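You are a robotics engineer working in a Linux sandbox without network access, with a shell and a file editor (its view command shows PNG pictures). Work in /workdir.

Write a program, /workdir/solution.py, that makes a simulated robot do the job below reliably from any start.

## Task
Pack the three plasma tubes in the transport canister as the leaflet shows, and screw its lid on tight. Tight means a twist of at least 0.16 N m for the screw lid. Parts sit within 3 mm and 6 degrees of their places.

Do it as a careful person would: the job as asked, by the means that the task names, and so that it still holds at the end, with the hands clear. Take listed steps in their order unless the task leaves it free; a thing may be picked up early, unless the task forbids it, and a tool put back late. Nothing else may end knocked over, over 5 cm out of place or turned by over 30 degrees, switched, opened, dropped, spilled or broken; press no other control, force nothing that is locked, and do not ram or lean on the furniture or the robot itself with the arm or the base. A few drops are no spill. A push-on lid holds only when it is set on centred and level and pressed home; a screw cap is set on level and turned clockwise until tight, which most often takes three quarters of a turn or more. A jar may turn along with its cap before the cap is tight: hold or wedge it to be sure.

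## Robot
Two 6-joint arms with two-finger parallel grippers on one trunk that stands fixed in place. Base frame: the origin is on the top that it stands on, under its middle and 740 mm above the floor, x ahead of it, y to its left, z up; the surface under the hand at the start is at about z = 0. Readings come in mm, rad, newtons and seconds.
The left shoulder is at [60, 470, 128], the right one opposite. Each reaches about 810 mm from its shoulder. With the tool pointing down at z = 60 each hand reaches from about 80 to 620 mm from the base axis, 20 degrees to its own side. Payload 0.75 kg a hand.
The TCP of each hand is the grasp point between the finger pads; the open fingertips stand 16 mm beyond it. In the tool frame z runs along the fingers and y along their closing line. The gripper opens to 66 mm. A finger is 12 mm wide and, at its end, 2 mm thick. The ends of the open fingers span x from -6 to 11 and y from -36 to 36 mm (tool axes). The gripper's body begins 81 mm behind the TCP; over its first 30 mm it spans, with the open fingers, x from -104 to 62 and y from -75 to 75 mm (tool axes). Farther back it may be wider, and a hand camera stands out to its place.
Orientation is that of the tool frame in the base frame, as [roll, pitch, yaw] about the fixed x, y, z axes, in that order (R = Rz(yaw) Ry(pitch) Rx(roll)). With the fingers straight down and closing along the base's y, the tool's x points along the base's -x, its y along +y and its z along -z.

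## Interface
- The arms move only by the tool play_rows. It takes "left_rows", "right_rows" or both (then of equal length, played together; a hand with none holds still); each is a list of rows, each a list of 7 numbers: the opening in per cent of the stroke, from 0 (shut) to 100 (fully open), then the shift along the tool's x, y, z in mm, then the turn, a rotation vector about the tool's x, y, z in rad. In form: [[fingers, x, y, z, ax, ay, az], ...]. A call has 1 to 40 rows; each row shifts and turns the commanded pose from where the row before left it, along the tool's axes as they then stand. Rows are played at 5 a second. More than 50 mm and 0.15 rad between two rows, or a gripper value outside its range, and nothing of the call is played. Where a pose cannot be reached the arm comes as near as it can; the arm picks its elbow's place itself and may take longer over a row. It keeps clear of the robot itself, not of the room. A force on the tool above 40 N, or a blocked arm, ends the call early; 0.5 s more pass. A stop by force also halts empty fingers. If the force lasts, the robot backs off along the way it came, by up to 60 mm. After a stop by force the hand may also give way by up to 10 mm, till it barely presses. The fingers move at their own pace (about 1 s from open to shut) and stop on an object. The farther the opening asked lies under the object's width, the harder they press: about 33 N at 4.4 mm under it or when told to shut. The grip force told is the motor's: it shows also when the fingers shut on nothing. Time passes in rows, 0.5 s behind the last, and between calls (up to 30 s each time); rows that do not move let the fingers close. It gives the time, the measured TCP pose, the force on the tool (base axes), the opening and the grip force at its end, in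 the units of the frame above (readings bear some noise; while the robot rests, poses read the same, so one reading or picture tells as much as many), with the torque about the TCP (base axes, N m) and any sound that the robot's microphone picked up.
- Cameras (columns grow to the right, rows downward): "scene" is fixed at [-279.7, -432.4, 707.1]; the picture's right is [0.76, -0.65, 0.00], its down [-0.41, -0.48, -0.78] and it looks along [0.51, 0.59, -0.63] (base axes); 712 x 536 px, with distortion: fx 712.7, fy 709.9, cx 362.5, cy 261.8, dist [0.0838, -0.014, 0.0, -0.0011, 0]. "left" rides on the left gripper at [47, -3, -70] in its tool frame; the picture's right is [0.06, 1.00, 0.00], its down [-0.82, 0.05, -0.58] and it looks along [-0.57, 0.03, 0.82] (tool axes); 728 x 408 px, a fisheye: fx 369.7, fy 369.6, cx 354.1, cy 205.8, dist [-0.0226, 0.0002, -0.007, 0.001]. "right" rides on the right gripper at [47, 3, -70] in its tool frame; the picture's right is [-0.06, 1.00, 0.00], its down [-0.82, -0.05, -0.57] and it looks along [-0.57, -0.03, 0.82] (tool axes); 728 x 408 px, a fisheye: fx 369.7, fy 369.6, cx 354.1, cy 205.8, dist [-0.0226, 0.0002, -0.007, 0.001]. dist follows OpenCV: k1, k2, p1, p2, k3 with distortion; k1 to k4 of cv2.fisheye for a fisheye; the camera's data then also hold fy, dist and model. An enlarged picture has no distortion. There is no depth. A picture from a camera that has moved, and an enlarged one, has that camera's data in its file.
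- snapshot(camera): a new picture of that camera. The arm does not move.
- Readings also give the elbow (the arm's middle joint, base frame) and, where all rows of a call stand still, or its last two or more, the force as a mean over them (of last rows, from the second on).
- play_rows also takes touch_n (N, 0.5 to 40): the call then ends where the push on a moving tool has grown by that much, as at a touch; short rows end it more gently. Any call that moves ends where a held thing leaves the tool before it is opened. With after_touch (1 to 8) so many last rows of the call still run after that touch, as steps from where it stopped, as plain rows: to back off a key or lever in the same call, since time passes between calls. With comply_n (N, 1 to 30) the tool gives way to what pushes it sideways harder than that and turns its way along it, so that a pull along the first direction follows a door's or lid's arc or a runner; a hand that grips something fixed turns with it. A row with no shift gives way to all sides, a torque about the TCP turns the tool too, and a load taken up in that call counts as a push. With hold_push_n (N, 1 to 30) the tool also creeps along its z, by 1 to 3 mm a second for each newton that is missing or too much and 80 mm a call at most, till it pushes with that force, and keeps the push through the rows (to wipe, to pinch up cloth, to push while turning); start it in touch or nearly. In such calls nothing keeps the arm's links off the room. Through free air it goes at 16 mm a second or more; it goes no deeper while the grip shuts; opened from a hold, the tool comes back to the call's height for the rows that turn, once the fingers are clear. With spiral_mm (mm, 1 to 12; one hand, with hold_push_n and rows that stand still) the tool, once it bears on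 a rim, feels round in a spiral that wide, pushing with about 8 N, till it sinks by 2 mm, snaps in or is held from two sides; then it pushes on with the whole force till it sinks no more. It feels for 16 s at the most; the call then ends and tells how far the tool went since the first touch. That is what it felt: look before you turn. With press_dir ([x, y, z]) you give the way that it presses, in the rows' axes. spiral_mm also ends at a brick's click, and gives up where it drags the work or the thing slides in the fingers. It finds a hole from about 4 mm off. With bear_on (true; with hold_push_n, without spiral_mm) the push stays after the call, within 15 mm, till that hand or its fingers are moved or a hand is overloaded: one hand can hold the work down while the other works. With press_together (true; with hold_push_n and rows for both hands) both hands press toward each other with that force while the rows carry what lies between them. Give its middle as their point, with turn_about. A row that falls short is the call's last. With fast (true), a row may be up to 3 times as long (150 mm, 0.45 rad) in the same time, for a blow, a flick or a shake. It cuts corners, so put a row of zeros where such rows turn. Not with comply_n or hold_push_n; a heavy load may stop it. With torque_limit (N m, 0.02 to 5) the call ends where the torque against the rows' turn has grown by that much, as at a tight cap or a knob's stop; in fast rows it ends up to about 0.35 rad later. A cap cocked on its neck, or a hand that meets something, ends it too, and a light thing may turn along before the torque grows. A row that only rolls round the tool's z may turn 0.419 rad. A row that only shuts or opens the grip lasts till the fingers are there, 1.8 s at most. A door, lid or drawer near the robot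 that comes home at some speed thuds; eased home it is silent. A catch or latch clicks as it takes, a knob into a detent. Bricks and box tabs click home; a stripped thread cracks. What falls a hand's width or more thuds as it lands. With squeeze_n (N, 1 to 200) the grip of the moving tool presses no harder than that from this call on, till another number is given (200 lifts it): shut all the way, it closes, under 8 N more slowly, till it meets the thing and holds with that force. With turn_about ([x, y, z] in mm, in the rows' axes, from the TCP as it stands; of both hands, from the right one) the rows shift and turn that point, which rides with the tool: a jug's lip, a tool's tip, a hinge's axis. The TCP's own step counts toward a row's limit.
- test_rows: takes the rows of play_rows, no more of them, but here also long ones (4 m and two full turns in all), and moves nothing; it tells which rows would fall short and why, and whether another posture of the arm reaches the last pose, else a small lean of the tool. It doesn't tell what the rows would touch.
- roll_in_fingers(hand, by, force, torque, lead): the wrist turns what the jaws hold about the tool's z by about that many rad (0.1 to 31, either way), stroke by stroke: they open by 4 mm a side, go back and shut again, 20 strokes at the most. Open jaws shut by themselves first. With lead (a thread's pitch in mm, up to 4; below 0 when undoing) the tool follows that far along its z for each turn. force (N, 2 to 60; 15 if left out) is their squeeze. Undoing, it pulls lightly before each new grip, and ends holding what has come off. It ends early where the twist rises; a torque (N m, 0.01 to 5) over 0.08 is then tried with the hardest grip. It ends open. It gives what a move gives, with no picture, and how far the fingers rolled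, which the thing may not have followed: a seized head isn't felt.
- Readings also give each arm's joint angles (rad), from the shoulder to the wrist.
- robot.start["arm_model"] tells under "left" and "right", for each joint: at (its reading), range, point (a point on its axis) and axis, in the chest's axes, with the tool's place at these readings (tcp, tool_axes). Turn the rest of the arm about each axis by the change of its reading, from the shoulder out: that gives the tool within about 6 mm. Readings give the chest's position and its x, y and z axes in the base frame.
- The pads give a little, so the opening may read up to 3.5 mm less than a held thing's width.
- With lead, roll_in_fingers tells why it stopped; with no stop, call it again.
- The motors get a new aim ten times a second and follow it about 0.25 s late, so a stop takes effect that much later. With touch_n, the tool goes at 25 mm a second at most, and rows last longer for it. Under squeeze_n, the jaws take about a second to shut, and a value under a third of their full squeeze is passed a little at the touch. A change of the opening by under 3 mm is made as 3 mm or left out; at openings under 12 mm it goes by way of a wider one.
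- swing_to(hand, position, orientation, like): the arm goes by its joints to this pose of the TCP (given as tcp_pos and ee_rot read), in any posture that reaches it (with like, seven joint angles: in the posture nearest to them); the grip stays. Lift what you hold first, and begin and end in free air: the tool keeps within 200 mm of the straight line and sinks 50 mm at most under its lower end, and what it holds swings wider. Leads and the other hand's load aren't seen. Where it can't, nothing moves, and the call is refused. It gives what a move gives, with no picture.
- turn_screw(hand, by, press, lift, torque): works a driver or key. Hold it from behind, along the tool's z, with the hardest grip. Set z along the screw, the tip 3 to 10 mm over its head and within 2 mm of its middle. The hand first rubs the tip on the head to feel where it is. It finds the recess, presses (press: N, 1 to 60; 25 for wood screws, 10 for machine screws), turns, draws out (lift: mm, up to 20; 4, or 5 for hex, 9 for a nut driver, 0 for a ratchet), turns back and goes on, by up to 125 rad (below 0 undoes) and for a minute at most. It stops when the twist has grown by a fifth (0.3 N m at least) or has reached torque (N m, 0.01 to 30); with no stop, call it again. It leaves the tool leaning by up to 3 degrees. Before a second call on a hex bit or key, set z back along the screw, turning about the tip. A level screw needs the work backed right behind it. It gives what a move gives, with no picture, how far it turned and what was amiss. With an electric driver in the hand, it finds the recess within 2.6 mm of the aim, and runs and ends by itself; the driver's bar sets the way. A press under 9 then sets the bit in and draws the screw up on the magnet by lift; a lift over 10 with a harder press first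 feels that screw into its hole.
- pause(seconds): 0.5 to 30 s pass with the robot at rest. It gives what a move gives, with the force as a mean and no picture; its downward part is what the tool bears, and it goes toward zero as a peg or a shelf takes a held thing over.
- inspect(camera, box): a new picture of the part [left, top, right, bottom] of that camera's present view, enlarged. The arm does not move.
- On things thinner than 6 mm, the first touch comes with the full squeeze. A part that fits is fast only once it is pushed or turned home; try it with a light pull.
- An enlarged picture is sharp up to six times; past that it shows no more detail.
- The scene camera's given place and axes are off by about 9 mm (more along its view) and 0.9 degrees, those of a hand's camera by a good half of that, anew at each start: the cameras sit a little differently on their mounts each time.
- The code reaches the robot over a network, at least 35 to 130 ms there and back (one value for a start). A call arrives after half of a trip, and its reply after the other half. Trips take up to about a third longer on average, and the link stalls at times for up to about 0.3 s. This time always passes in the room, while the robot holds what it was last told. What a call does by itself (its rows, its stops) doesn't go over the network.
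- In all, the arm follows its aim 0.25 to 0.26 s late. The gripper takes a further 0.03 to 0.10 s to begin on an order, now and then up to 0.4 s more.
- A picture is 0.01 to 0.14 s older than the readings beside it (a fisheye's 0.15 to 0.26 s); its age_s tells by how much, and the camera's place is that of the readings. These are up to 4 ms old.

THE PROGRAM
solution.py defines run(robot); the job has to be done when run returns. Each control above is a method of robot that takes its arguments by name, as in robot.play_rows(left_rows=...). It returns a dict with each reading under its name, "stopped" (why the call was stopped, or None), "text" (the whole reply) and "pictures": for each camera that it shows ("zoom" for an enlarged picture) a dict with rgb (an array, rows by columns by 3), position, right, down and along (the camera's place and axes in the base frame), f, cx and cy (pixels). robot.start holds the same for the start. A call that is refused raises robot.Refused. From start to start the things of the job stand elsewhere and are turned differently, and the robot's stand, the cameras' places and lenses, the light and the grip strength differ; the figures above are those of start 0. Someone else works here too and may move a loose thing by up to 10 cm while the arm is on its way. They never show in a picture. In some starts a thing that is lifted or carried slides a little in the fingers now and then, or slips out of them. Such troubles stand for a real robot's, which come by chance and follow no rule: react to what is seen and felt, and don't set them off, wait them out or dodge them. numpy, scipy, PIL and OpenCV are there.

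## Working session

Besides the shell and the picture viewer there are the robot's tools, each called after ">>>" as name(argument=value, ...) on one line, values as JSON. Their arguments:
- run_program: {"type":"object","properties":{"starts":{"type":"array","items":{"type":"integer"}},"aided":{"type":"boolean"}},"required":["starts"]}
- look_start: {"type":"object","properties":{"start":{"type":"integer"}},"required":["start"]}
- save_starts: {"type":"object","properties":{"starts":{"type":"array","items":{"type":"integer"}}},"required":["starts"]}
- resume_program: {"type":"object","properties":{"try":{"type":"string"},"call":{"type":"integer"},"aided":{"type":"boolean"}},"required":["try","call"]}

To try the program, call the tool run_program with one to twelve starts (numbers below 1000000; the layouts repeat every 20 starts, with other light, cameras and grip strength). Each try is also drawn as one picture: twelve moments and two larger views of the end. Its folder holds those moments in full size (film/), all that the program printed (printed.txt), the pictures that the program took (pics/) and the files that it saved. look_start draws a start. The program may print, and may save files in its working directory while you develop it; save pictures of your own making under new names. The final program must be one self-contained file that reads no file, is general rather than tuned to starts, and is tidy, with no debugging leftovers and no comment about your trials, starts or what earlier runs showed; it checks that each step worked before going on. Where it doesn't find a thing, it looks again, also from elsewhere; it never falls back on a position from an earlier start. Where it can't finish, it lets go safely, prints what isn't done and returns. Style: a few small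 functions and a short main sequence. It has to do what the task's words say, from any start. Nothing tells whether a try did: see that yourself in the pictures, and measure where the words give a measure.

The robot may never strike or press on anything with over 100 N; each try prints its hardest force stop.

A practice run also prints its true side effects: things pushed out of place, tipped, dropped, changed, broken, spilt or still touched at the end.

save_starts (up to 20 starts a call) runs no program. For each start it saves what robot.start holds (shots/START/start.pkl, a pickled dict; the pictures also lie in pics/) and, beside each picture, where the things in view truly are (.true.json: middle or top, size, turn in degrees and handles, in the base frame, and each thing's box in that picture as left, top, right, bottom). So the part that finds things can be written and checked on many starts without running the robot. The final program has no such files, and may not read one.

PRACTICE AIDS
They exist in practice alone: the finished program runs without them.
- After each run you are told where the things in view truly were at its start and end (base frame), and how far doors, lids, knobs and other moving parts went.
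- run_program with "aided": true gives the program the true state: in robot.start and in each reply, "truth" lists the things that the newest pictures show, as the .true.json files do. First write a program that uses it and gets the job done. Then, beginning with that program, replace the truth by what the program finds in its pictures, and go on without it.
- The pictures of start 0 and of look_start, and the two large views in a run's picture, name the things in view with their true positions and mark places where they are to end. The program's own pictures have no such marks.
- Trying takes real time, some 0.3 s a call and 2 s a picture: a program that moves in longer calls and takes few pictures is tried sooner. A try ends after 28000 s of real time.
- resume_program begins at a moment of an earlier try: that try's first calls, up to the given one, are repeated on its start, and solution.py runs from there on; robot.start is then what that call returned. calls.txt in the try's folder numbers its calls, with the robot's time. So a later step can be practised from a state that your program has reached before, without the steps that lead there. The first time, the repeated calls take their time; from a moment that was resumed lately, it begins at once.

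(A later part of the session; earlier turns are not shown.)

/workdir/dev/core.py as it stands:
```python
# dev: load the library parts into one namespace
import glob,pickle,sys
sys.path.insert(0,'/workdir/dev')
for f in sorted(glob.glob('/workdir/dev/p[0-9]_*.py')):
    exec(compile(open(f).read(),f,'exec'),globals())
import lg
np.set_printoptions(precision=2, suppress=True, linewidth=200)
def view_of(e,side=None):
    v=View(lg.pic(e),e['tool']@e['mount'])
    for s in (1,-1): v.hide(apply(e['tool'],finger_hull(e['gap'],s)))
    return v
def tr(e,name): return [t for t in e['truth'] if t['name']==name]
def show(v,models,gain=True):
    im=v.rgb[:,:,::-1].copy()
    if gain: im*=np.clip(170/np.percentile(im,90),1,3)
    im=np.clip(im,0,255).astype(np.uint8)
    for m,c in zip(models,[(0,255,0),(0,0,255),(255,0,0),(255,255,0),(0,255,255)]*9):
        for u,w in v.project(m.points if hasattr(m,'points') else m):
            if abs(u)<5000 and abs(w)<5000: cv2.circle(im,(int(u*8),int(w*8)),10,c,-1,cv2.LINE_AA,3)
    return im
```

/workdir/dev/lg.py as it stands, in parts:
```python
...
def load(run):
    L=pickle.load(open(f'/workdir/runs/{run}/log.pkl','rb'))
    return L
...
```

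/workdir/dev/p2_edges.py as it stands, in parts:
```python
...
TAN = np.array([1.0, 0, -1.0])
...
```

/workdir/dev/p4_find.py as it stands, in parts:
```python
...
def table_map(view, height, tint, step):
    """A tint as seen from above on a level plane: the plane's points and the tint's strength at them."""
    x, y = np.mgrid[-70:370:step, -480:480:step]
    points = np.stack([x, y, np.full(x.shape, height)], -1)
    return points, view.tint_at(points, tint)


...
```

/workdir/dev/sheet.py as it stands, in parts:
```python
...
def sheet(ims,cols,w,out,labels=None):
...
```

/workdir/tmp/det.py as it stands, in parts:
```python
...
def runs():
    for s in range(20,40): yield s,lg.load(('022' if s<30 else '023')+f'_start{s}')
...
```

```bash
cd /workdir && tail -75 runs/021_start16/solution.py; echo ------; tail -50 runs/018_start16/solution.py | head -60; echo -----; tail -45 solution.py
```

```text
    Rr.grip(0,squeeze_n=200); L.look(np.array([125,-30,70]),140); say('held',rd(Rr),ts())
    swing(L,L.joints(pose([150,120,200],downward(hr-np.pi))))
    H=holding(LID,14); cl=np.array([132.,10,78])
    g=lambda a=0: pose(cl,turn(Z*(hr-np.pi-a)))@inv(H)
    L.move(shifted(g(),Z*70)); L.move(shifted(g(),Z*40))
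    v,f=coarse(L,LID,pose(cl),52,rng=16); cl=f.pose[:3,3]
    L.settle(shifted(g(-0.14),Z*24)); L.move(g(-0.14),step=8); say('at',L.pose()[:3,3]-g(-0.14)[:3,3])
    L.grip(0,squeeze_n=200); say(rd(L))
    def shot():
        robot.inspect(camera='scene',box=[200,150,520,450]); say(ts())
    shot(); say('MARK')
    q0=L.aim.copy(); T0=None
    for stroke in range(6):
        for k in range(7):
            q=L.aim.copy(); q[5]+=0.035*L.side
            s=L.play(L.rows_to(q)+[np.zeros(6)]*8); Rr.look(c+Z*60,70)
            d=(truth('screw lid')['yaw']-truth('transport canister')['yaw'])%360
            say(stroke,int(1000*L.q[5]),int(1000*(L.aim[5]-L.q[5])),'d',d,'Tz',L.reply['left_wrist_torque'][2],'R',L.reply['right_wrist_torque'][2],L.reply['left_ft_force'],truth('screw lid')['centre'])
            if s: return
        q=L.aim.copy(); q[5]=L.q[5]; L.play(L.rows_to(q)); L.grip(66); L.play(L.rows_to(q0)+[np.zeros(6)]); L.grip(0); say('regrip',rd(L),ts())
    say(truth('screw lid'))
# ---- development logging
import pickle, time
np.set_printoptions(precision=3, suppress=True, linewidth=200)
LOG, TEXT, STATE = [], [], {}
def say(*a):
    TEXT.append(f"[{STATE.get('n',0)} p{len(LOG)-1}] " + " ".join(f"{x:.2f}" if isinstance(x, (float, np.floating)) else str(x) for x in a))
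class Spy:
    def __init__(s, robot):
        s._r, s.start, s.Refused = robot, robot.start, robot.Refused
        STATE['truth'] = robot.start.get('truth'); STATE['n'] = 0
    def __getattr__(s, name):
        def call(**kw):
            STATE['n'] += 1
            r = getattr(s._r, name)(**kw)
            if r.get('truth') and r.get('pictures'): STATE['truth'] = r['truth']
            if 'time_s' in r: STATE['read'] = {k: v for k, v in r.items() if k not in ('pictures', 'truth')}
            if r.get('stopped'): say('STOPPED', name, r['stopped'])
            snd = [l for l in r['text'].split('\n') if l.strip() and not l.startswith(('left', 'right', 'time_s', 'chest', 'stop')) and name not in ('inspect', 'snapshot')]
            if snd: say('TEXT', snd)
            if name in ('inspect', 'snapshot'):
                p = dict(list(r['pictures'].values())[0]); p['jpg'] = cv2.imencode('.jpg', p.pop('rgb')[:, :, ::-1], [1, 97, cv2.IMWRITE_JPEG_SAMPLING_FACTOR, cv2.IMWRITE_JPEG_SAMPLING_FACTOR_444])[1].tobytes()
                LOG.append(dict(n=STATE['n'], cam=kw['camera'], pic=p, truth=r.get('truth'), read=STATE.get('read'), fits=[]))
            return r
        return call
_look, _fit = Arm.look, fit
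def _look2(self, *a, **k):
    v = _look(self, *a, **k); v.entry = LOG[-1]
    LOG[-1].update(tool=self.pose(), mount=self.mount.copy(), gap=self.gap, q=self.q.copy(), offsets=self.offsets.copy())
    return v
Arm.look = _look2
def fit(view, model, *a, **k):
    r = _fit(view, model, *a, **k)
    getattr(view, 'entry', LOG[-1])['fits'].append((view.project(apply(r.pose, model(apply(inv(r.pose), view.eye)).points)).astype(np.float32), r.share))
    return r
def fp(T): return f"{np.round(T[:3,3],1)} ax{np.round(T[:3,2],3)}"
def truth(name, near=None):
    T = [t for t in STATE['truth'] if t['name'] == name]
    if not T: T = next((U for U in ([t for t in e['truth'] or [] if t['name'] == name] for e in LOG[::-1]) if U), [])
    if near is not None: T.sort(key=lambda t: np.linalg.norm(np.array(t['centre'][:2]) - near[:2]))
    return T[0] if T else None
MOVES = []
_play = Arm.play
def _play2(self, rows, **k):
    aim = self.aim.copy(); r = _play(self, rows, **k); n = self.name
    MOVES.append(dict(n=STATE['n'], arm=n, aim=aim, q=self.q.copy(), F=self.reply[n+'_ft_force'], T=self.reply[n+'_wrist_torque'], gap=self.gap, opts=k, stopped=r, joints=self.reply[n+'_joint angles'], text=self.reply['text'] if r or k else ''))
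    return r
Arm.play = _play2
_run = run
def run(robot):
    try:
        _run(Spy(robot))
    except Exception:
        import traceback; say(traceback.format_exc()); print('CRASH', traceback.format_exc()[-300:])
    pickle.dump(LOG, open('log.pkl', 'wb')); pickle.dump(MOVES, open('moves.pkl', 'wb')); open('say.txt', 'w').write("\n".join(TEXT) + "\n")
------
def say(*a):
    TEXT.append(f"[{STATE.get('n',0)} p{len(LOG)-1}] " + " ".join(f"{x:.2f}" if isinstance(x, (float, np.floating)) else str(x) for x in a))
class Spy:
    def __init__(s, robot):
        s._r, s.start, s.Refused = robot, robot.start, robot.Refused
        STATE['truth'] = robot.start.get('truth'); STATE['n'] = 0
    def __getattr__(s, name):
        def call(**kw):
            STATE['n'] += 1
            r = getattr(s._r, name)(**kw)
            if r.get('truth') and r.get('pictures'): STATE['truth'] = r['truth']
            if 'time_s' in r: STATE['read'] = {k: v for k, v in r.items() if k not in ('pictures', 'truth')}
            if r.get('stopped'): say('STOPPED', name, r['stopped'])
            snd = [l for l in r['text'].split('\n') if l.strip() and not l.startswith(('left', 'right', 'time_s', 'chest', 'stop')) and name not in ('inspect', 'snapshot')]
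            if snd: say('TEXT', snd)
            if name in ('inspect', 'snapshot'):
                p = dict(list(r['pictures'].values())[0]); p['jpg'] = cv2.imencode('.jpg', p.pop('rgb')[:, :, ::-1], [1, 97, cv2.IMWRITE_JPEG_SAMPLING_FACTOR, cv2.IMWRITE_JPEG_SAMPLING_FACTOR_444])[1].tobytes()
                LOG.append(dict(n=STATE['n'], cam=kw['camera'], pic=p, truth=r.get('truth'), read=STATE.get('read'), fits=[]))
            return r
        return call
_look, _fit = Arm.look, fit
def _look2(self, *a, **k):
    v = _look(self, *a, **k); v.entry = LOG[-1]
    LOG[-1].update(tool=self.pose(), mount=self.mount.copy(), gap=self.gap, q=self.q.copy(), offsets=self.offsets.copy())
    return v
Arm.look = _look2
def fit(view, model, *a, **k):
    r = _fit(view, model, *a, **k)
    getattr(view, 'entry', LOG[-1])['fits'].append((view.project(apply(r.pose, model(apply(inv(r.pose), view.eye)).points)).astype(np.float32), r.share))
    return r
def fp(T): return f"{np.round(T[:3,3],1)} ax{np.round(T[:3,2],3)}"
def truth(name, near=None):
    T = [t for t in STATE['truth'] if t['name'] == name]
    if not T: T = next((U for U in ([t for t in e['truth'] or [] if t['name'] == name] for e in LOG[::-1]) if U), [])
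    if near is not None: T.sort(key=lambda t: np.linalg.norm(np.array(t['centre'][:2]) - near[:2]))
    return T[0] if T else None
MOVES = []
_play = Arm.play
def _play2(self, rows, **k):
    aim = self.aim.copy(); r = _play(self, rows, **k); n = self.name
    MOVES.append(dict(n=STATE['n'], arm=n, aim=aim, q=self.q.copy(), F=self.reply[n+'_ft_force'], T=self.reply[n+'_wrist_torque'], gap=self.gap, opts=k, stopped=r, joints=self.reply[n+'_joint angles'], text=self.reply['text'] if r or k else ''))
    return r
Arm.play = _play2
_run = run
def run(robot):
    try:
        _run(Spy(robot))
    except Exception:
        import traceback; say(traceback.format_exc()); print('CRASH', traceback.format_exc()[-300:])
    pickle.dump(LOG, open('log.pkl', 'wb')); pickle.dump(MOVES, open('moves.pkl', 'wb')); open('say.txt', 'w').write("\n".join(TEXT) + "\n")
-----
        STATE['truth'] = robot.start.get('truth'); STATE['n'] = 0
    def __getattr__(s, name):
        def call(**kw):
            STATE['n'] += 1
            r = getattr(s._r, name)(**kw)
            if r.get('truth') and r.get('pictures'): STATE['truth'] = r['truth']
            if 'time_s' in r: STATE['read'] = {k: v for k, v in r.items() if k not in ('pictures', 'truth')}
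            if r.get('stopped'): say('STOPPED', name, r['stopped'])
            snd = [l for l in r['text'].split('\n') if l.strip() and not l.startswith(('left', 'right', 'time_s', 'chest', 'stop')) and name not in ('inspect', 'snapshot')]
            if snd: say('TEXT', snd)
            if name in ('inspect', 'snapshot'):
                p = dict(list(r['pictures'].values())[0]); p['jpg'] = cv2.imencode('.jpg', p.pop('rgb')[:, :, ::-1], [1, 97, cv2.IMWRITE_JPEG_SAMPLING_FACTOR, cv2.IMWRITE_JPEG_SAMPLING_FACTOR_444])[1].tobytes()
                LOG.append(dict(n=STATE['n'], cam=kw['camera'], pic=p, truth=r.get('truth'), read=STATE.get('read'), fits=[]))
            return r
        return call
_look, _fit = Arm.look, fit
def _look2(self, *a, **k):
    v = _look(self, *a, **k); v.entry = LOG[-1]
    LOG[-1].update(tool=self.pose(), mount=self.mount.copy(), gap=self.gap, q=self.q.copy(), offsets=self.offsets.copy())
    return v
Arm.look = _look2
def fit(view, model, *a, **k):
    r = _fit(view, model, *a, **k)
    getattr(view, 'entry', LOG[-1])['fits'].append((view.project(apply(r.pose, model(apply(inv(r.pose), view.eye)).points)).astype(np.float32), r.share))
    return r
def fp(T): return f"{np.round(T[:3,3],1)} ax{np.round(T[:3,2],3)}"
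def truth(name, near=None):
    T = [t for t in STATE['truth'] if t['name'] == name]
    if not T: T = next((U for U in ([t for t in e['truth'] or [] if t['name'] == name] for e in LOG[::-1]) if U), [])
    if near is not None: T.sort(key=lambda t: np.linalg.norm(np.array(t['centre'][:2]) - near[:2]))
    return T[0] if T else None
MOVES = []
_play = Arm.play
def _play2(self, rows, **k):
    aim = self.aim.copy(); r = _play(self, rows, **k); n = self.name
    MOVES.append(dict(n=STATE['n'], arm=n, aim=aim, q=self.q.copy(), F=self.reply[n+'_ft_force'], T=self.reply[n+'_wrist_torque'], gap=self.gap, opts=k, stopped=r, joints=self.reply[n+'_joint angles'], text=self.reply['text'] if r or k else ''))
    return r
Arm.play = _play2
_run = run
def run(robot):
    try:
        _run(Spy(robot))
    except Exception:
        import traceback; say(traceback.format_exc()); print('CRASH', traceback.format_exc()[-300:])
    pickle.dump(LOG, open('log.pkl', 'wb')); pickle.dump(MOVES, open('moves.pkl', 'wb')); open('say.txt', 'w').write("\n".join(TEXT) + "\n")
```

View /workdir/start0/pics/000_scene.png

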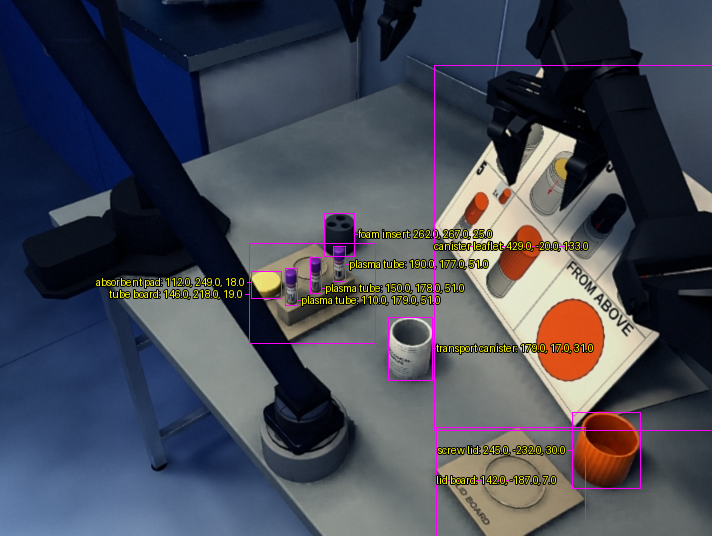

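```bash
cd /workdir && awk '/^def ts\(\)/{f=1} /development logging/{f=0} f' runs/021_start16/solution.py; echo ------; awk '/^def ts\(\)/{f=1} /development logging/{f=0} f' runs/018_start16/solution.py; echo -----;  awk '/^def ts\(\)/{f=1} /development logging/{f=0} f' solution.py; cat tmp/det.py
```

```text
def ts():
    return ' | '.join(f"{n[-3:]} {truth(n)['centre']} y{truth(n)['yaw']} t{truth(n)['tilt']} {truth(n)['foot_top_z']}" for n in ('screw lid','transport canister'))
def swing(arm,q):
    T=tool_pose(arm.side,q)
    r=arm.robot.swing_to(hand=arm.name,position=[float(x) for x in T[:3,3]],orientation=[float(x) for x in Rotation.from_matrix(T[:3,:3]).as_euler('xyz')],like=[float(x) for x in np.insert(q,2,0)])
    arm.note(r); arm.aim=q.copy(); say('swing',arm.q-q,r[arm.name+'_joint angles'])
def run(robot):
    L,Rr=resume_arms(robot,S16)
    Rr.play([[0,0,-3,0,0,0]]); say(rd(Rr)); Rr.play([[0,0,-3,0,0,0]]); say(rd(Rr)); Rr.grip(66); Rr.play([[0,0,-20,0,0,0]]*4); 
    L.look(np.array([125,0,70]),70); say(ts())
    c=np.array([145.,10,0]); hr=np.arctan2(c[1]+470,c[0]-60)
    swing(Rr,Rr.joints(pose([130,-150,190],downward(hr))))
    e=32*DEG; R_=downward(hr,e-np.pi/2)
    G=lambda c,back: pose(c+Z*18-R_[:,2]*(10+back)-R_[:,0]*PAD_X,R_)
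    Rr.bend=-1; q=Rr.joints(shifted(G(c,40),Z*80)); say(q)
    swing(Rr,q)
    Rr.move(shifted(G(c,50),Z*30)); say(Rr.q)
    v,f=coarse(Rr,LID,pose(c+Z*78),60,rng=12); c=f.pose[:3,3]-Z*79.3
    Rr.move(G(c,50)); 
    v,f=coarse(Rr,LID,pose(c+Z*79.3),60,rng=8); c=f.pose[:3,3]-Z*79.3
    Rr.settle(G(c,40)); Rr.move(G(c,0),step=8); Rr.settle(G(c,0)); say('at',Rr.pose()[:3,3]-G(c,0)[:3,3],Rr.q)
    L.look(np.array([125,-30,70]),140)
    Rr.grip(0,squeeze_n=200); L.look(np.array([125,-30,70]),140); say('held',rd(Rr),ts())
    swing(L,L.joints(pose([150,120,200],downward(hr-np.pi))))
    H=holding(LID,14); cl=np.array([132.,10,78])
    g=lambda a=0: pose(cl,turn(Z*(hr-np.pi-a)))@inv(H)
    L.move(shifted(g(),Z*70)); L.move(shifted(g(),Z*40))
    v,f=coarse(L,LID,pose(cl),52,rng=16); cl=f.pose[:3,3]
    L.settle(shifted(g(-0.14),Z*24)); L.move(g(-0.14),step=8); say('at',L.pose()[:3,3]-g(-0.14)[:3,3])
    L.grip(0,squeeze_n=200); say(rd(L))
    def shot():
        robot.inspect(camera='scene',box=[200,150,520,450]); say(ts())
    shot(); say('MARK')
    q0=L.aim.copy(); T0=None
    for stroke in range(6):
        for k in range(7):
            q=L.aim.copy(); q[5]+=0.035*L.side
            s=L.play(L.rows_to(q)+[np.zeros(6)]*8); Rr.look(c+Z*60,70)
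            d=(truth('screw lid')['yaw']-truth('transport canister')['yaw'])%360
            say(stroke,int(1000*L.q[5]),int(1000*(L.aim[5]-L.q[5])),'d',d,'Tz',L.reply['left_wrist_torque'][2],'R',L.reply['right_wrist_torque'][2],L.reply['left_ft_force'],truth('screw lid')['centre'])
            if s: return
        q=L.aim.copy(); q[5]=L.q[5]; L.play(L.rows_to(q)); L.grip(66); L.play(L.rows_to(q0)+[np.zeros(6)]); L.grip(0); say('regrip',rd(L),ts())
    say(truth('screw lid'))
------
def ts():
    return ' | '.join(f"{n[-3:]} {truth(n)['centre']} y{truth(n)['yaw']} t{truth(n)['tilt']} {truth(n)['foot_top_z']}" for n in ('screw lid','transport canister'))
STIFF=np.array([43,265,227,10,37,10.])
def give(arm,force):
    T=arm.pose(); J=np.array([(tool_pose(arm.side,arm.q+arm.offsets+d)-T)[:3,3]/1e-2 for d in np.eye(6)*1e-5])
    return J@force/STIFF
def run(robot):
    L,Rr=resume_arms(robot,S16)
    YAW=80*DEG+2.5
    H=holding(LID,26)
    lid=pose([143,12,80])
    Rr.move(pose([141,7,185],downward(YAW))); Rr.move(pose([141,7,165],downward(YAW)));Rr.move(pose([141,7,185],downward(YAW)));Rr.move(pose([141,7,165],downward(YAW)));Rr.move(pose([141,7,185],downward(YAW))); Rr.move(pose([141,7,150],downward(YAW)))
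    v,f=coarse(Rr,LID,lid,52,rng=10); lid=pose(f.pose[:3,3])
    g=pose(lid[:3,3],turn(Z*YAW))@inv(H)
    Rr.settle(shifted(g,Z*34)); Rr.move(g,step=8); say('at',Rr.pose()[:3,3]-g[:3,3]); Rr.grip(0,squeeze_n=200)
    L.look(np.array([125,0,70]),70); say('gripped',rd(Rr),ts())
    say('MARK')
    def twist(a0,a1,push,**k):
        rows=[]; extra=give(Rr,-Z*push); lead=np.where(extra>0,Rr.lead[1],Rr.lead[0]); lead[[0,3,4,5]]=Rr.lead.mean(0)[[0,3,4,5]]
        for a in np.linspace(a0,a1,int(abs(a1-a0)/0.1)+2)[1:]:
            G=pose(lid[:3,3]-Z*(a*0.52),turn(Z*(YAW-a)))@inv(H)
            rows+=Rr.rows_to(Rr.joints(G)+lead+extra)
        return Rr.play(rows+[np.zeros(6)]*2,**k)
    a=0
    twist(0,0,15); say('pressed',rd(Rr))
    while a<5.3:
        s=twist(a,a+0.25,15); a+=0.25
        L.look(np.array([125,0,70]),70); say(round(a,2),round(Rr.q[5],3),int(1000*(Rr.aim[5]-Rr.q[5])),rd(Rr),ts())
        if s: break
-----
def ts():
    return ' | '.join(f"{n[-3:]} {truth(n)['centre']} y{truth(n)['yaw']} t{truth(n)['tilt']} {truth(n)['foot_top_z']}" for n in ('screw lid','transport canister'))
def run(robot):
    A=[Arm(robot,'left'),Arm(robot,'right')]
    for a in A[::-1]: a.move(pose([80,-230*a.side,250],downward(0,-0.2)))
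    for a in A:
        say(a.find_mount(),a.mount[:3,3],a.q)
        a.look(np.array([150,-180*a.side,0]),330); LOG[-1]['tag']='wide'
        for t in LOG[-1]['truth']:
            if t['size'][0]<70 and (t['centre'][1]*a.side<-60 or 'canister' in t['name']):
                a.look(np.array(t['centre']),65); LOG[-1]['tag']=t['name']; LOG[-1]['true']=t
    for a in A:
        a.move(pose([190,-190*a.side,230],downward(a.side*np.pi/2,-0.45)))
        a.look(np.array([150,-150*a.side,0]),330); LOG[-1]['tag']='wide'; say(a.q)
        a.move(pose([200,-380*a.side,230],downward(0)))
exec(open('/workdir/dev/core.py').read())
import time
NAMES={'transport canister':CANISTER,'absorbent pad':PAD,'foam insert':FOAM,'plasma tube':TUBE,'screw lid':LID}
def runs():
    for s in range(20,40): yield s,lg.load(('022' if s<30 else '023')+f'_start{s}')
def alltruth(L,name):
    for e in L:
        T=tr(e,name) if e['truth'] else []
        if T and (name!='plasma tube' or len(T)==3): return T
if __name__=='__main__':
  for s,L in runs():
    W=[e for e in L if e.get('tag')=='wide']; line=f'{s}: '
    for e,names in ((W[0],['transport canister','absorbent pad','foam insert','plasma tube']),(W[1],['transport canister','screw lid'])):
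        v=view_of(e)
        for n in names:
            t0=time.time(); G=guesses_of(v,NAMES[n]); U=[]
            for m,g in G:
                if all(angle(g[:3,3]-v.eye,u[:3,3]-v.eye)>(0.03 if n=='plasma tube' else 0.06) for _,u in U): U.append((m,g))
            T=alltruth(L,n); out=[]
            for m,g in U:
                a=min(angle(g[:3,3]-v.eye,np.array(t['centre'])-v.eye) for t in T)
                out.append(f"{m:.1f}"+('*' if a<0.11 else ''))
            line+=f"{n.split()[-1][:4]} {' '.join(out[:5])} | "
    print(line)
```

```bash
cd /workdir && python3 - <<'E'
import pickle
d=pickle.load(open('shots/0/start.pkl','rb'))
print(d.keys()); 
for k,v in d['pictures'].items(): print(k,{a:(b if a!='rgb' else b.shape) for a,b in v.items()})
print(d['text'][:1500])
E
cat shots/0/pics/*scene.true.json | head -c 2500; cat dev/sheet.py
```

```text
dict_keys(['stopped', 'text', 'time_s', 'left_tcp_pos', 'left_ee_rot', 'left_ft_force', 'left_wrist_torque', 'left_finger_gap', 'left_grasp_force', 'left_joint angles', 'left_elbow', 'right_tcp_pos', 'right_ee_rot', 'right_ft_force', 'right_wrist_torque', 'right_finger_gap', 'right_grasp_force', 'right_joint angles', 'right_elbow', 'chest position', 'chest axes', 'pictures', 'arm_model'])
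scene {'position': array([-279.7, -432.4,  707.1]), 'right': array([ 0.7586, -0.6516,  0.    ]), 'down': array([-0.4114, -0.4789, -0.7755]), 'along': array([ 0.5053,  0.5883, -0.6313]), 'f': 712.7, 'cx': 362.5, 'cy': 261.8, 'fy': 709.9, 'dist': array([ 0.0838, -0.014 ,  0.    , -0.0011,  0.    ]), 'model': 'radial', 'age_s': 0.121, 'rgb': (536, 712, 3)}
right {'position': array([239.4, -46.8, 347.1]), 'right': array([ 0.057 ,  0.9983, -0.0104]), 'down': array([ 0.8203, -0.0409,  0.5704]), 'along': array([ 0.569 , -0.041 , -0.8214]), 'f': 369.7, 'cx': 354.1, 'cy': 205.8, 'fy': 369.6, 'dist': array([-0.0226,  0.0002, -0.007 ,  0.001 ]), 'model': 'fisheye', 'age_s': 0.23, 'rgb': (408, 728, 3)}
left {'position': array([322.6, 324.5, 359.7]), 'right': array([-0.059 ,  0.9983,  0.0041]), 'down': array([0.8219, 0.0462, 0.5678]), 'along': array([ 0.5666,  0.0368, -0.8232]), 'f': 369.7, 'cx': 354.1, 'cy': 205.8, 'fy': 369.6, 'dist': array([-0.0226,  0.0002, -0.007 ,  0.001 ]), 'model': 'fisheye', 'age_s': 0.168, 'rgb': (408, 728, 3)}
time_s: 0.0
left_tcp_pos: [369.1, 328.0, 289.4]
left_ee_rot: [3.136, -0.009, 3.142]
left_ft_force: [-0.1, -0.3, -0.1]
left_wrist_torque: [-0.02, -0.02, -0.01]
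left_finger_gap: 66.1
left_grasp_force: 0.0
left_joint angles: [0.431, -0.037, 0.0, 1.41, 0.0, 1.778, 0.429]
left_elbow: [104.0, 450.0, 430.1]
right_tcp_pos: [286.1, -50.2, 277.1]
right_ee_rot: [-3.131, -0.005, -3.138]
right_ft_force: [0.1, 0.2, 0.1]
right_wrist_torque: [0.01, -0.02, -0.04]
right_finger_gap: 66.1
right_grasp_force: 0.0
right_joint angles: [1.077, 0.536, 0.0, 0.618, 0.002, 1.998, 1.073]
right_elbow: [157.1, -290.0, 355.1]
chest position: [0.0, -0.1, 128.1]
chest axes: [[1.0, 0.0004, 0.0], [-0.0004, 1.0, 0.0], [0.0, 0.0, 1.0]]
{"time_s": 0.0, "things": [{"name": "transport canister", "centre": [179.0, 17.0, 31.0], "size": [53.0, 53.0, 62.0], "yaw": -112.0, "tilt": 0, "foot_top_z": [0.0, 62.0], "box": [388, 317, 432, 380]}, {"name": "absorbent pad", "centre": [112.0, 249.0, 18.0], "size": [45.0, 45.0, 16.0], "yaw": -91.0, "tilt": 0, "foot_top_z": [10.0, 26.0], "box": [251, 271, 281, 298]}, {"name": "foam insert", "centre": [262.0, 267.0, 25.0], "size": [45.0, 45.0, 50.0], "yaw": 132.0, "tilt": 0, "foot_top_z": [0.0, 50.0], "box": [324, 213, 354, 256]}, {"name": "plasma tube", "centre": [110.0, 179.0, 51.0], "size": [16.0, 16.0, 81.0], "yaw": -91.0, "tilt": 0, "foot_top_z": [10.0, 91.0], "box": [285, 268, 297, 305]}, {"name": "plasma tube", "centre": [150.0, 178.0, 51.0], "size": [16.0, 16.0, 81.0], "yaw": -91.0, "tilt": 0, "foot_top_z": [10.0, 91.0], "box": [310, 257, 321, 293]}, {"name": "plasma tube", "centre": [190.0, 177.0, 51.0], "size": [16.0, 16.0, 81.0], "yaw": -91.0, "tilt": 0, "foot_top_z": [10.0, 91.0], "box": [333, 246, 345, 281]}, {"name": "screw lid", "centre": [245.0, -232.0, 30.0], "size": [60.0, 60.0, 59.0], "yaw": 177.0, "tilt": 180, "foot_top_z": [0.0, 59.0], "box": [572, 412, 640, 488]}, {"name": "canister leaflet", "centre": [429.0, -20.0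, 133.0], "size": [420.0, 193.0, 265.0], "yaw": -111.0, "tilt": 0, "foot_top_z": [0.0, 265.0], "box": [434, 65, 731, 430]}, {"name": "lid board", "centre": [142.0, -187.0, 7.0], "size": [110.0, 120.0, 13.0], "yaw": -99.0, "tilt": 0, "foot_top_z": [0.0, 13.0], "box": [436, 427, 585, 538]}, {"name": "tube board", "centre": [146.0, 218.0, 19.0], "size": [150.0, 170.0, 38.0], "yaw": -91.0, "tilt": 0, "foot_top_z": [0.0, 38.0], "box": [249, 243, 375, 343]}]}import pickle,sys,cv2,numpy as np
def sheet(ims,cols,w,out,labels=None):
    h=max(int(i.shape[0]*w/i.shape[1]) for i in ims)
    h=min(h,w)
    T=[]
    for k,i in enumerate(ims):
        s=min(w/i.shape[1],h/i.shape[0]); j=cv2.resize(i,None,fx=s,fy=s,interpolation=cv2.INTER_AREA)
        t=np.zeros((h,w,3),np.uint8); t[:j.shape[0],:j.shape[1]]=j[:h,:w]
        if labels: cv2.putText(t,str(labels[k]),(5,18),0,0.55,(0,255,0),1,cv2.LINE_AA)
        T.append(t)
    while len(T)%cols: T.append(np.zeros_like(T[0]))
    cv2.imwrite(out,np.vstack([np.hstack(T[i:i+cols]) for i in range(0,len(T),cols)]))
if __name__=='__main__':
    L=pickle.load(open(sys.argv[1],'rb'))
    idx=eval(sys.argv[2]) if len(sys.argv)>2 else range(len(L))
    cols=int(sys.argv[3]) if len(sys.argv)>3 else 3
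    w=int(sys.argv[4]) if len(sys.argv)>4 else 480
    sheet([L[i]['pic']['rgb'][:,:,::-1] for i in idx],cols,w,'/workdir/tmp/s.png',[f"{i} {L[i]['tag']}" for i in idx])
```

```bash
cd /workdir && for r in 015_start1 016_start16; do echo == $r; awk '/^def run\(robot\)/{c++} c==1{print} /development logging/{exit}' runs/$r/solution.py | head -40; done; for r in 015_start1 015_start10 015_start16 016_start16; do echo == $r; grep -v "canister \[\|calib" runs/$r/say.txt | cut -c1-210 | head -16; done
```

```text
== 015_start1
def run(robot):
    L=Arm(robot,'left'); Rr=Arm(robot,'right')
    rng=np.random.default_rng(1)
    for arm in (L,Rr):
        arm.move(pose([200,-300*arm.side,230],downward(0)))
    for arm in (L,Rr):
        for k in range(40):
            y=-arm.side*rng.uniform(60,250)
            g=pose([rng.uniform(130,200),y,rng.uniform(150,220)],downward(arm.side*1.2+rng.uniform(-1,1),rng.uniform(-.2,.2)))
            if k%2: g=nudged(arm.pose(),rng.normal(size=6)*[4,4,4,1,1,3])
            arm.move(g)
            if k%4==0: arm.play([np.zeros(6)]*3)
        arm.move(pose([200,-300*arm.side,230],downward(0)))
    arm=Rr; arm.opening=0
    arm.move(pose([230,-330,100],downward(0.6))); arm.move(pose([230,-330,28],downward(0.6)))
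    say('over',rd(arm))
    for z in (15,10,5,0,-5,-10,0,10,20,30):
        arm.move(pose([230,-330,z],downward(0.6)),free=False); say(z,rd(arm))
    s=arm.move(pose([230,-330,-10],downward(0.6)),free=False,touch_n=12,step=5); say('touch',rd(arm))
    arm.play([np.zeros(6)]*3); say(rd(arm))
    arm.play([[0,0,-20,0,0,0],np.zeros(6)]); say('up20',rd(arm))
    arm.play([[0,0,-20,0,0,0],np.zeros(6)]); say('up20',rd(arm))
# ---- development logging
== 016_start16
def run(robot):
    L,Rr=resume_arms(robot,S16)
    L.move(pose([170,190,180],downward(-90*DEG))); L.move(pose([170,190,130],downward(-90*DEG,-0.6)))
    can=pose([139.4,-1,29.2]); YAW=80*DEG+2.5
    contents=lambda can: apply(can,surface([(22.5,39),(20,70)]))
    upto(Rr,180); Rr.move(pose([140,-100,190],downward(YAW))); Rr.move(pose([140,0,170],downward(YAW)))
    v,f=coarse(Rr,CANISTER,can,55,[contents(can)],rng=10); can=pose(f.pose[:3,3])
    Rr.move(pose([120,-200,190],downward(80*DEG))); Rr.look(np.array([120,-150,40]),200)
    c=tc('screw lid'); H=holding(LID,24)
    grasp = lambda P: pose(P[:3, 3], turn_onto(Z, P[:3, 2]) @ turn(Z * 80*DEG)) @ inv(H)
    go(Rr,shifted(grasp(pose(c)),Z*50)); v,f=coarse(Rr,LID,pose(c),52); g=grasp(f.pose); lid=f.pose
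    Rr.settle(g@pose(-Z*32)); Rr.move(g,step=8); Rr.grip(0,squeeze_n=200)
    def st(tag):
        Rr.look(Rr.pose()[:3,3]-Z*40,100); say(tag,rd(Rr),ts(),bd())
    st('gripped'); say('MARK1')
    foot=lid@pose(-Z*29.5); rel=inv(foot)@g
    Rr.move(shifted(g,Z*8),free=False); st('up8')
    for a in ((12,0),(-12,0),(0,12),(0,-12),(0,0)):
        Rr.move(shifted(nudged(foot,np.r_[0,0,0,a,0])@rel,Z*8),free=False); st(a)
    Rr.move(shifted(g,Z*30)); st('up30')
    at=lambda h: pose(can[:3,3]+Z*(31+29.5+h),turn(Z*YAW))@inv(H)
    go(Rr,shifted(at(55),[0,-110,0]),170)
    H=in_hand(Rr,LID,H)
    v,f=coarse(Rr,CANISTER,can,60,[LID.hull(Rr.pose()@H),contents(can)],rng=10)
    Rr.move(at(50)); Rr.move(at(25)); Rr.settle(at(12)); say('hover',Rr.pose()[:3,3]-at(12)[:3,3],rd(Rr))
    L.look(np.array([125,0,70]),70); say(ts())
    Rr.move(at(-6),step=4,free=False); L.look(np.array([125,0,70]),70); say('down',Rr.pose()[:3,3]-at(-6)[:3,3],rd(Rr),ts())
    say('MARK2')
    def twist(a0,a1,push):
        rows=[]; extra=give(Rr,-Z*push); base=Rr.joints(at(-6)); lead=np.where(extra>0,Rr.lead[1],Rr.lead[0]); lead[[0,3,4,5]]=Rr.lead.mean(0)[[0,3,4,5]]
        for a in np.linspace(a0,a1,int(abs(a1-a0)/0.12)+2)[1:]:
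            G=pose(can[:3,3]+Z*(31+29.5-6-a*0.52),turn(Z*(YAW-a)))@inv(H)
            rows+=Rr.rows_to(Rr.joints(G)+lead+extra)
        return Rr.play(rows+[np.zeros(6)]*2)
    a=0
    while a<5.3:
        s=twist(a,a+0.45,10); a+=0.45
        L.look(np.array([125,0,70]),70); say(round(a,2),round(Rr.q[5],2),rd(Rr),ts())
        if s: break
    twist(a,a,0); say('unloaded',rd(Rr))
== 015_start1
[106 p-1] over F[1.6, 1.7, 6.8] T[-0.18, 0.28, -0.04] gap 0.0 g 25.5 at [ 231.2 -329.1   28.3]
[107 p-1] 15 F[1.7, -1.3, 14.2] T[-0.13, 0.31, -0.07] gap 0.0 g 26.0 at [ 230.9 -329.5   15.9]
[108 p-1] STOPPED play_rows stopped in row 2 (right hand): the force on the tool passed its limit at 47 N (the readings are from after the stop); the commanded pose is now the measured one
[108 p-1] SOUND ['stops so far: 1, the hardest at 47 N', 'stopped in row 2 (right hand): the force on the tool passed its limit at 47 N (the readings are from after the stop); the commanded pose is now the meas
[108 p-1] 10 F[0.5, 1.5, 2.5] T[-0.09, 0.14, -0.06] gap 0.0 g 0.1 at [ 230.4 -328.6   15.9]
[109 p-1] STOPPED play_rows stopped in row 2 (right hand): the force on the tool passed its limit at 46 N (the readings are from after the stop); the commanded pose is now the measured one
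[109 p-1] SOUND ['stops so far: 2, the hardest at 47 N', 'stopped in row 2 (right hand): the force on the tool passed its limit at 46 N (the readings are from after the stop); the commanded pose is now the meas
[109 p-1] 5 F[-1.6, -0.5, 5.1] T[0.11, -0.24, -0.02] gap 0.0 g 0.1 at [ 230.8 -329.1   15.8]
[110 p-1] STOPPED play_rows stopped in row 2 (right hand): the force on the tool passed its limit at 47 N (the readings are from after the stop); the commanded pose is now the measured one
[110 p-1] SOUND ['stops so far: 3, the hardest at 47 N', 'stopped in row 2 (right hand): the force on the tool passed its limit at 47 N (the readings are from after the stop); the commanded pose is now the meas
[110 p-1] 0 F[-2.5, -0.6, 5.1] T[0.1, -0.2, -0.03] gap 0.0 g 0.0 at [ 230.9 -329.6   15.7]
[111 p-1] STOPPED play_rows stopped in row 2 (right hand): the force on the tool passed its limit at 62 N (the readings are from after the stop); the commanded pose is now the measured one
[111 p-1] SOUND ['stops so far: 4, the hardest at 62 N', 'stopped in row 2 (right hand): the force on the tool passed its limit at 62 N (the readings are from after the stop); the commanded pose is now the meas
[111 p-1] -5 F[1.2, 1.0, 7.5] T[-0.1, 0.2, -0.09] gap 0.0 g 0.0 at [ 230.9 -329.7   15.7]
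[112 p-1] STOPPED play_rows stopped in row 3 (right hand): the force on the tool passed its limit at 61 N (the readings are from after the stop); the commanded pose is now the measured one
[112 p-1] SOUND ['stops so far: 5, the hardest at 62 N', 'stopped in row 3 (right hand): the force on the tool passed its limit at 61 N (the readings are from after the stop); the commanded pose is now the meas
== 015_start10
[106 p-1] over F[-0.5, 1.5, 7.2] T[-0.24, 0.23, 0.01] gap 0.0 g 19.5 at [ 228.6 -329.7   29.4]
[107 p-1] 15 F[-1.6, 0.8, 24.0] T[-0.5, 0.47, 0.02] gap 0.0 g 20.2 at [ 230.3 -329.3   16.8]
[108 p-1] STOPPED play_rows stopped in row 2 (right hand): the force on the tool passed its limit at 51 N (the readings are from after the stop); the commanded pose is now the measured one
[108 p-1] SOUND ['stops so far: 1, the hardest at 51 N', 'stopped in row 2 (right hand): the force on the tool passed its limit at 51 N (the readings are from after the stop); the commanded pose is now the meas
[108 p-1] 10 F[-0.8, -3.3, 1.8] T[0.13, -0.22, 0.1] gap 0.0 g 0.0 at [ 231.2 -330.3   17.3]
[109 p-1] STOPPED play_rows stopped in row 2 (right hand): the force on the tool passed its limit at 56 N (the readings are from after the stop); the commanded pose is now the measured one
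[109 p-1] SOUND ['stops so far: 2, the hardest at 56 N', 'stopped in row 2 (right hand): the force on the tool passed its limit at 56 N (the readings are from after the stop); the commanded pose is now the meas
[109 p-1] 5 F[-2.0, -1.5, 5.3] T[-0.09, -0.01, 0.11] gap 0.0 g 0.1 at [ 231.3 -330.2   17.2]
[110 p-1] STOPPED play_rows stopped in row 2 (right hand): the force on the tool passed its limit at 49 N (the readings are from after the stop); the commanded pose is now the measured one
[110 p-1] SOUND ['stops so far: 3, the hardest at 56 N', 'stopped in row 2 (right hand): the force on the tool passed its limit at 49 N (the readings are from after the stop); the commanded pose is now the meas
[110 p-1] 0 F[-2.9, -1.0, 4.8] T[0.05, -0.14, 0.12] gap 0.0 g 0.0 at [ 231.3 -330.1   17.2]
[111 p-1] STOPPED play_rows stopped in row 2 (right hand): the force on the tool passed its limit at 54 N (the readings are from after the stop); the commanded pose is now the measured one
[111 p-1] SOUND ['stops so far: 4, the hardest at 56 N', 'stopped in row 2 (right hand): the force on the tool passed its limit at 54 N (the readings are from after the stop); the commanded pose is now the meas
[111 p-1] -5 F[-1.2, -0.2, 7.3] T[-0.28, 0.15, 0.1] gap 0.0 g 0.1 at [ 230.5 -330.2   17. ]
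[112 p-1] STOPPED play_rows stopped in row 3 (right hand): the force on the tool passed its limit at 48 N (the readings are from after the stop); the commanded pose is now the measured one
[112 p-1] SOUND ['stops so far: 5, the hardest at 56 N', 'stopped in row 3 (right hand): the force on the tool passed its limit at 48 N (the readings are from after the stop); the commanded pose is now the meas
== 015_start16
[106 p-1] over F[2.0, -1.0, 6.8] T[-0.18, 0.31, -0.06] gap 0.0 g 22.2 at [ 229.8 -327.8   29. ]
[107 p-1] 15 F[0.5, 2.5, 14.3] T[-0.32, 0.34, 0.12] gap 0.0 g 21.3 at [ 229.7 -327.9   16.4]
[108 p-1] STOPPED play_rows stopped in row 2 (right hand): the force on the tool passed its limit at 44 N (the readings are from after the stop); the commanded pose is now the measured one
[108 p-1] SOUND ['stops so far: 1, the hardest at 44 N', 'stopped in row 2 (right hand): the force on the tool passed its limit at 44 N (the readings are from after the stop); the commanded pose is now the meas
[108 p-1] 10 F[-1.7, -0.8, 0.1] T[-0.15, 0.08, 0.06] gap 0.2 g 0.0 at [ 230.5 -328.5   16.3]
[109 p-1] STOPPED play_rows stopped in row 2 (right hand): the force on the tool passed its limit at 50 N (the readings are from after the stop); the commanded pose is now the measured one
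[109 p-1] SOUND ['stops so far: 2, the hardest at 50 N', 'stopped in row 2 (right hand): the force on the tool passed its limit at 50 N (the readings are from after the stop); the commanded pose is now the meas
[109 p-1] 5 F[-3.8, -2.3, 5.0] T[0.07, -0.2, 0.14] gap 0.0 g 0.0 at [ 230.4 -328.2   16.2]
[110 p-1] STOPPED play_rows stopped in row 2 (right hand): the force on the tool passed its limit at 49 N (the readings are from after the stop); the commanded pose is now the measured one
[110 p-1] SOUND ['stops so far: 3, the hardest at 50 N', 'stopped in row 2 (right hand): the force on the tool passed its limit at 49 N (the readings are from after the stop); the commanded pose is now the meas
[110 p-1] 0 F[-2.4, -3.1, 5.8] T[0.16, -0.17, 0.01] gap 0.0 g 0.1 at [ 230.4 -328.3   16.2]
[111 p-1] STOPPED play_rows stopped in row 2 (right hand): the force on the tool passed its limit at 67 N (the readings are from after the stop); the commanded pose is now the measured one
[111 p-1] SOUND ['stops so far: 4, the hardest at 67 N', 'stopped in row 2 (right hand): the force on the tool passed its limit at 67 N (the readings are from after the stop); the commanded pose is now the meas
[111 p-1] -5 F[-3.4, -1.7, 8.4] T[0.06, -0.19, 0.12] gap 0.0 g 0.1 at [ 230.3 -328.2   16.2]
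[112 p-1] STOPPED play_rows stopped in row 3 (right hand): the force on the tool passed its limit at 57 N (the readings are from after the stop); the commanded pose is now the measured one
[112 p-1] SOUND ['stops so far: 5, the hardest at 67 N', 'stopped in row 3 (right hand): the force on the tool passed its limit at 57 N (the readings are from after the stop); the commanded pose is now the meas
== 016_start16
[14 p4] lid [  91.  -222.8   38.4] ax[0.006 0.007 1.   ] 0.84 1.00
[20 p5] gripped F[0.4, 0.8, 4.8] T[-0.15, -0.02, -0.02] gap 58.5 g 30.9 at [  90.5 -218.    61. ] lid [88.0, -220.0, 40.0] y-30.0 t0 [10.0, 70.0] | ter [136.0, 1.0, 31.0] y-92.0 t0 [0.0, 62.0] {'centre': [113.0
[20 p5] MARK1
[22 p6] up8 F[-1.8, 0.4, -10.4] T[0.34, 0.09, -0.04] gap 58.5 g 30.9 at [  92.1 -220.5   67. ] lid [89.0, -223.0, 46.0] y-30.0 t1 [16.0, 76.0] | ter [136.0, 1.0, 31.0] y-92.0 t0 [0.0, 62.0] {'centre': [115.0, -
[24 p7] (12, 0) F[1.0, 10.1, 0.0] T[-0.46, 0.05, 0.09] gap 58.5 g 31.0 at [  92.2 -229.7   67.8] lid [90.0, -228.0, 47.0] y-29.0 t11 [10.0, 83.0] | ter [136.0, 1.0, 31.0] y-92.0 t0 [0.0, 62.0] {'centre': [115.0
[26 p8] (-12, 0) F[-0.7, -12.6, 3.6] T[0.43, 0.19, 0.02] gap 58.5 g 30.9 at [  91.6 -210.2   68.5] lid [89.0, -216.0, 49.0] y-29.0 t9 [14.0, 85.0] | ter [136.0, 1.0, 31.0] y-92.0 t0 [0.0, 62.0] {'centre': [115.
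[28 p9] (0, 12) F[2.8, 10.5, -2.4] T[-0.34, 0.13, 0.15] gap 58.5 g 31.4 at [ 102.8 -219.3   66.5] lid [96.0, -222.0, 47.0] y-31.0 t12 [10.0, 83.0] | ter [136.0, 1.0, 31.0] y-92.0 t0 [0.0, 62.0] {'centre': [118.
[30 p10] (0, -12) F[1.1, 9.8, -0.8] T[-0.23, 0.03, -0.08] gap 58.5 g 31.3 at [  81.3 -220.1   67.2] lid [83.0, -222.0, 47.0] y-31.0 t13 [9.0, 85.0] | ter [136.0, 1.0, 31.0] y-92.0 t0 [0.0, 62.0] {'centre': [119
[32 p11] (0, 0) F[-1.4, 0.8, -6.3] T[-0.14, -0.07, 0.03] gap 58.5 g 30.8 at [  91.4 -219.4   68.6] lid [89.0, -222.0, 48.0] y-30.0 t2 [17.0, 79.0] | ter [136.0, 1.0, 31.0] y-92.0 t0 [0.0, 62.0] {'centre': [119.
[34 p12] up30 F[-1.1, 1.5, -8.1] T[0.37, -0.02, -0.01] gap 58.5 g 30.6 at [  93.  -220.    90.1] lid [90.0, -222.0, 70.0] y-30.0 t2 [39.0, 101.0] | ter [136.0, 1.0, 31.0] y-92.0 t0 [0.0, 62.0] {'centre': [119.0
[38 p13] in hand [ 6.2 -0.1 26.2] ax[-0.006  0.001 -1.   ] d [ 2.715 -0.072  4.743] 0.35 0.82
[45 p14] hover [-0.202  0.012 -0.983] F[-0.8, -1.3, -4.5] T[0.05, 0.04, 0.04] gap 58.5 g 31.4 at [135.3  -4.9 127.7]
[46 p15] lid [136.0, 1.0, 97.0] y111.0 t1 [67.0, 127.0] | ter [136.0, 1.0, 31.0] y-92.0 t0 [0.0, 62.0]
[48 p16] down [0.454 0.462 5.62 ] F[-0.4, 8.1, 16.1] T[-0.57, -0.25, -0.04] gap 58.5 g 31.2 at [136.   -4.4 116.3] lid [137.0, 2.0, 86.0] y111.0 t1 [56.0, 115.0] | ter [136.0, 1.0, 31.0] y-92.0 t1 [0.0, 62.0]
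[48 p16] MARK2
[50 p17] 0.45 -2.00 F[0.2, 1.1, 18.9] T[0.01, -0.09, 0.06] gap 58.5 g 30.9 at [134.3  -3.3 115.7] lid [136.0, 1.0, 85.0] y86.0 t0 [55.0, 115.0] | ter [136.0, 1.0, 31.0] y-93.0 t0 [0.0, 62.0]
```

```bash
cd /workdir && cat > tmp/tan.py <<'E'
exec(open('/workdir/tmp/det.py').read().split("if __name__")[0])
ims=[];tags=[]
for s,L in runs():
    W=[e for e in L if e.get('tag')=='wide']
    row=[]
    for e in W[:2]:
        v=view_of(e); P,t=table_map(v,10.0,TAN,3.0)
        t=t-np.nanmedian(t[(P[...,0]<240)&(abs(P[...,1])<330)])
        im=np.clip(np.nan_to_num(t,nan=-0.3)*400+100,0,255).astype(np.uint8)[::-1,::-1]
        row.append(cv2.cvtColor(im,cv2.COLOR_GRAY2BGR))
    ims.append(np.hstack([row[0][:,:190],row[1][:,130:]])); tags.append(str(s))
lg.sheet(ims,4,380,'/workdir/tmp/s.png',tags)
E
python3 tmp/tan.py
```

```text
(no output)
```

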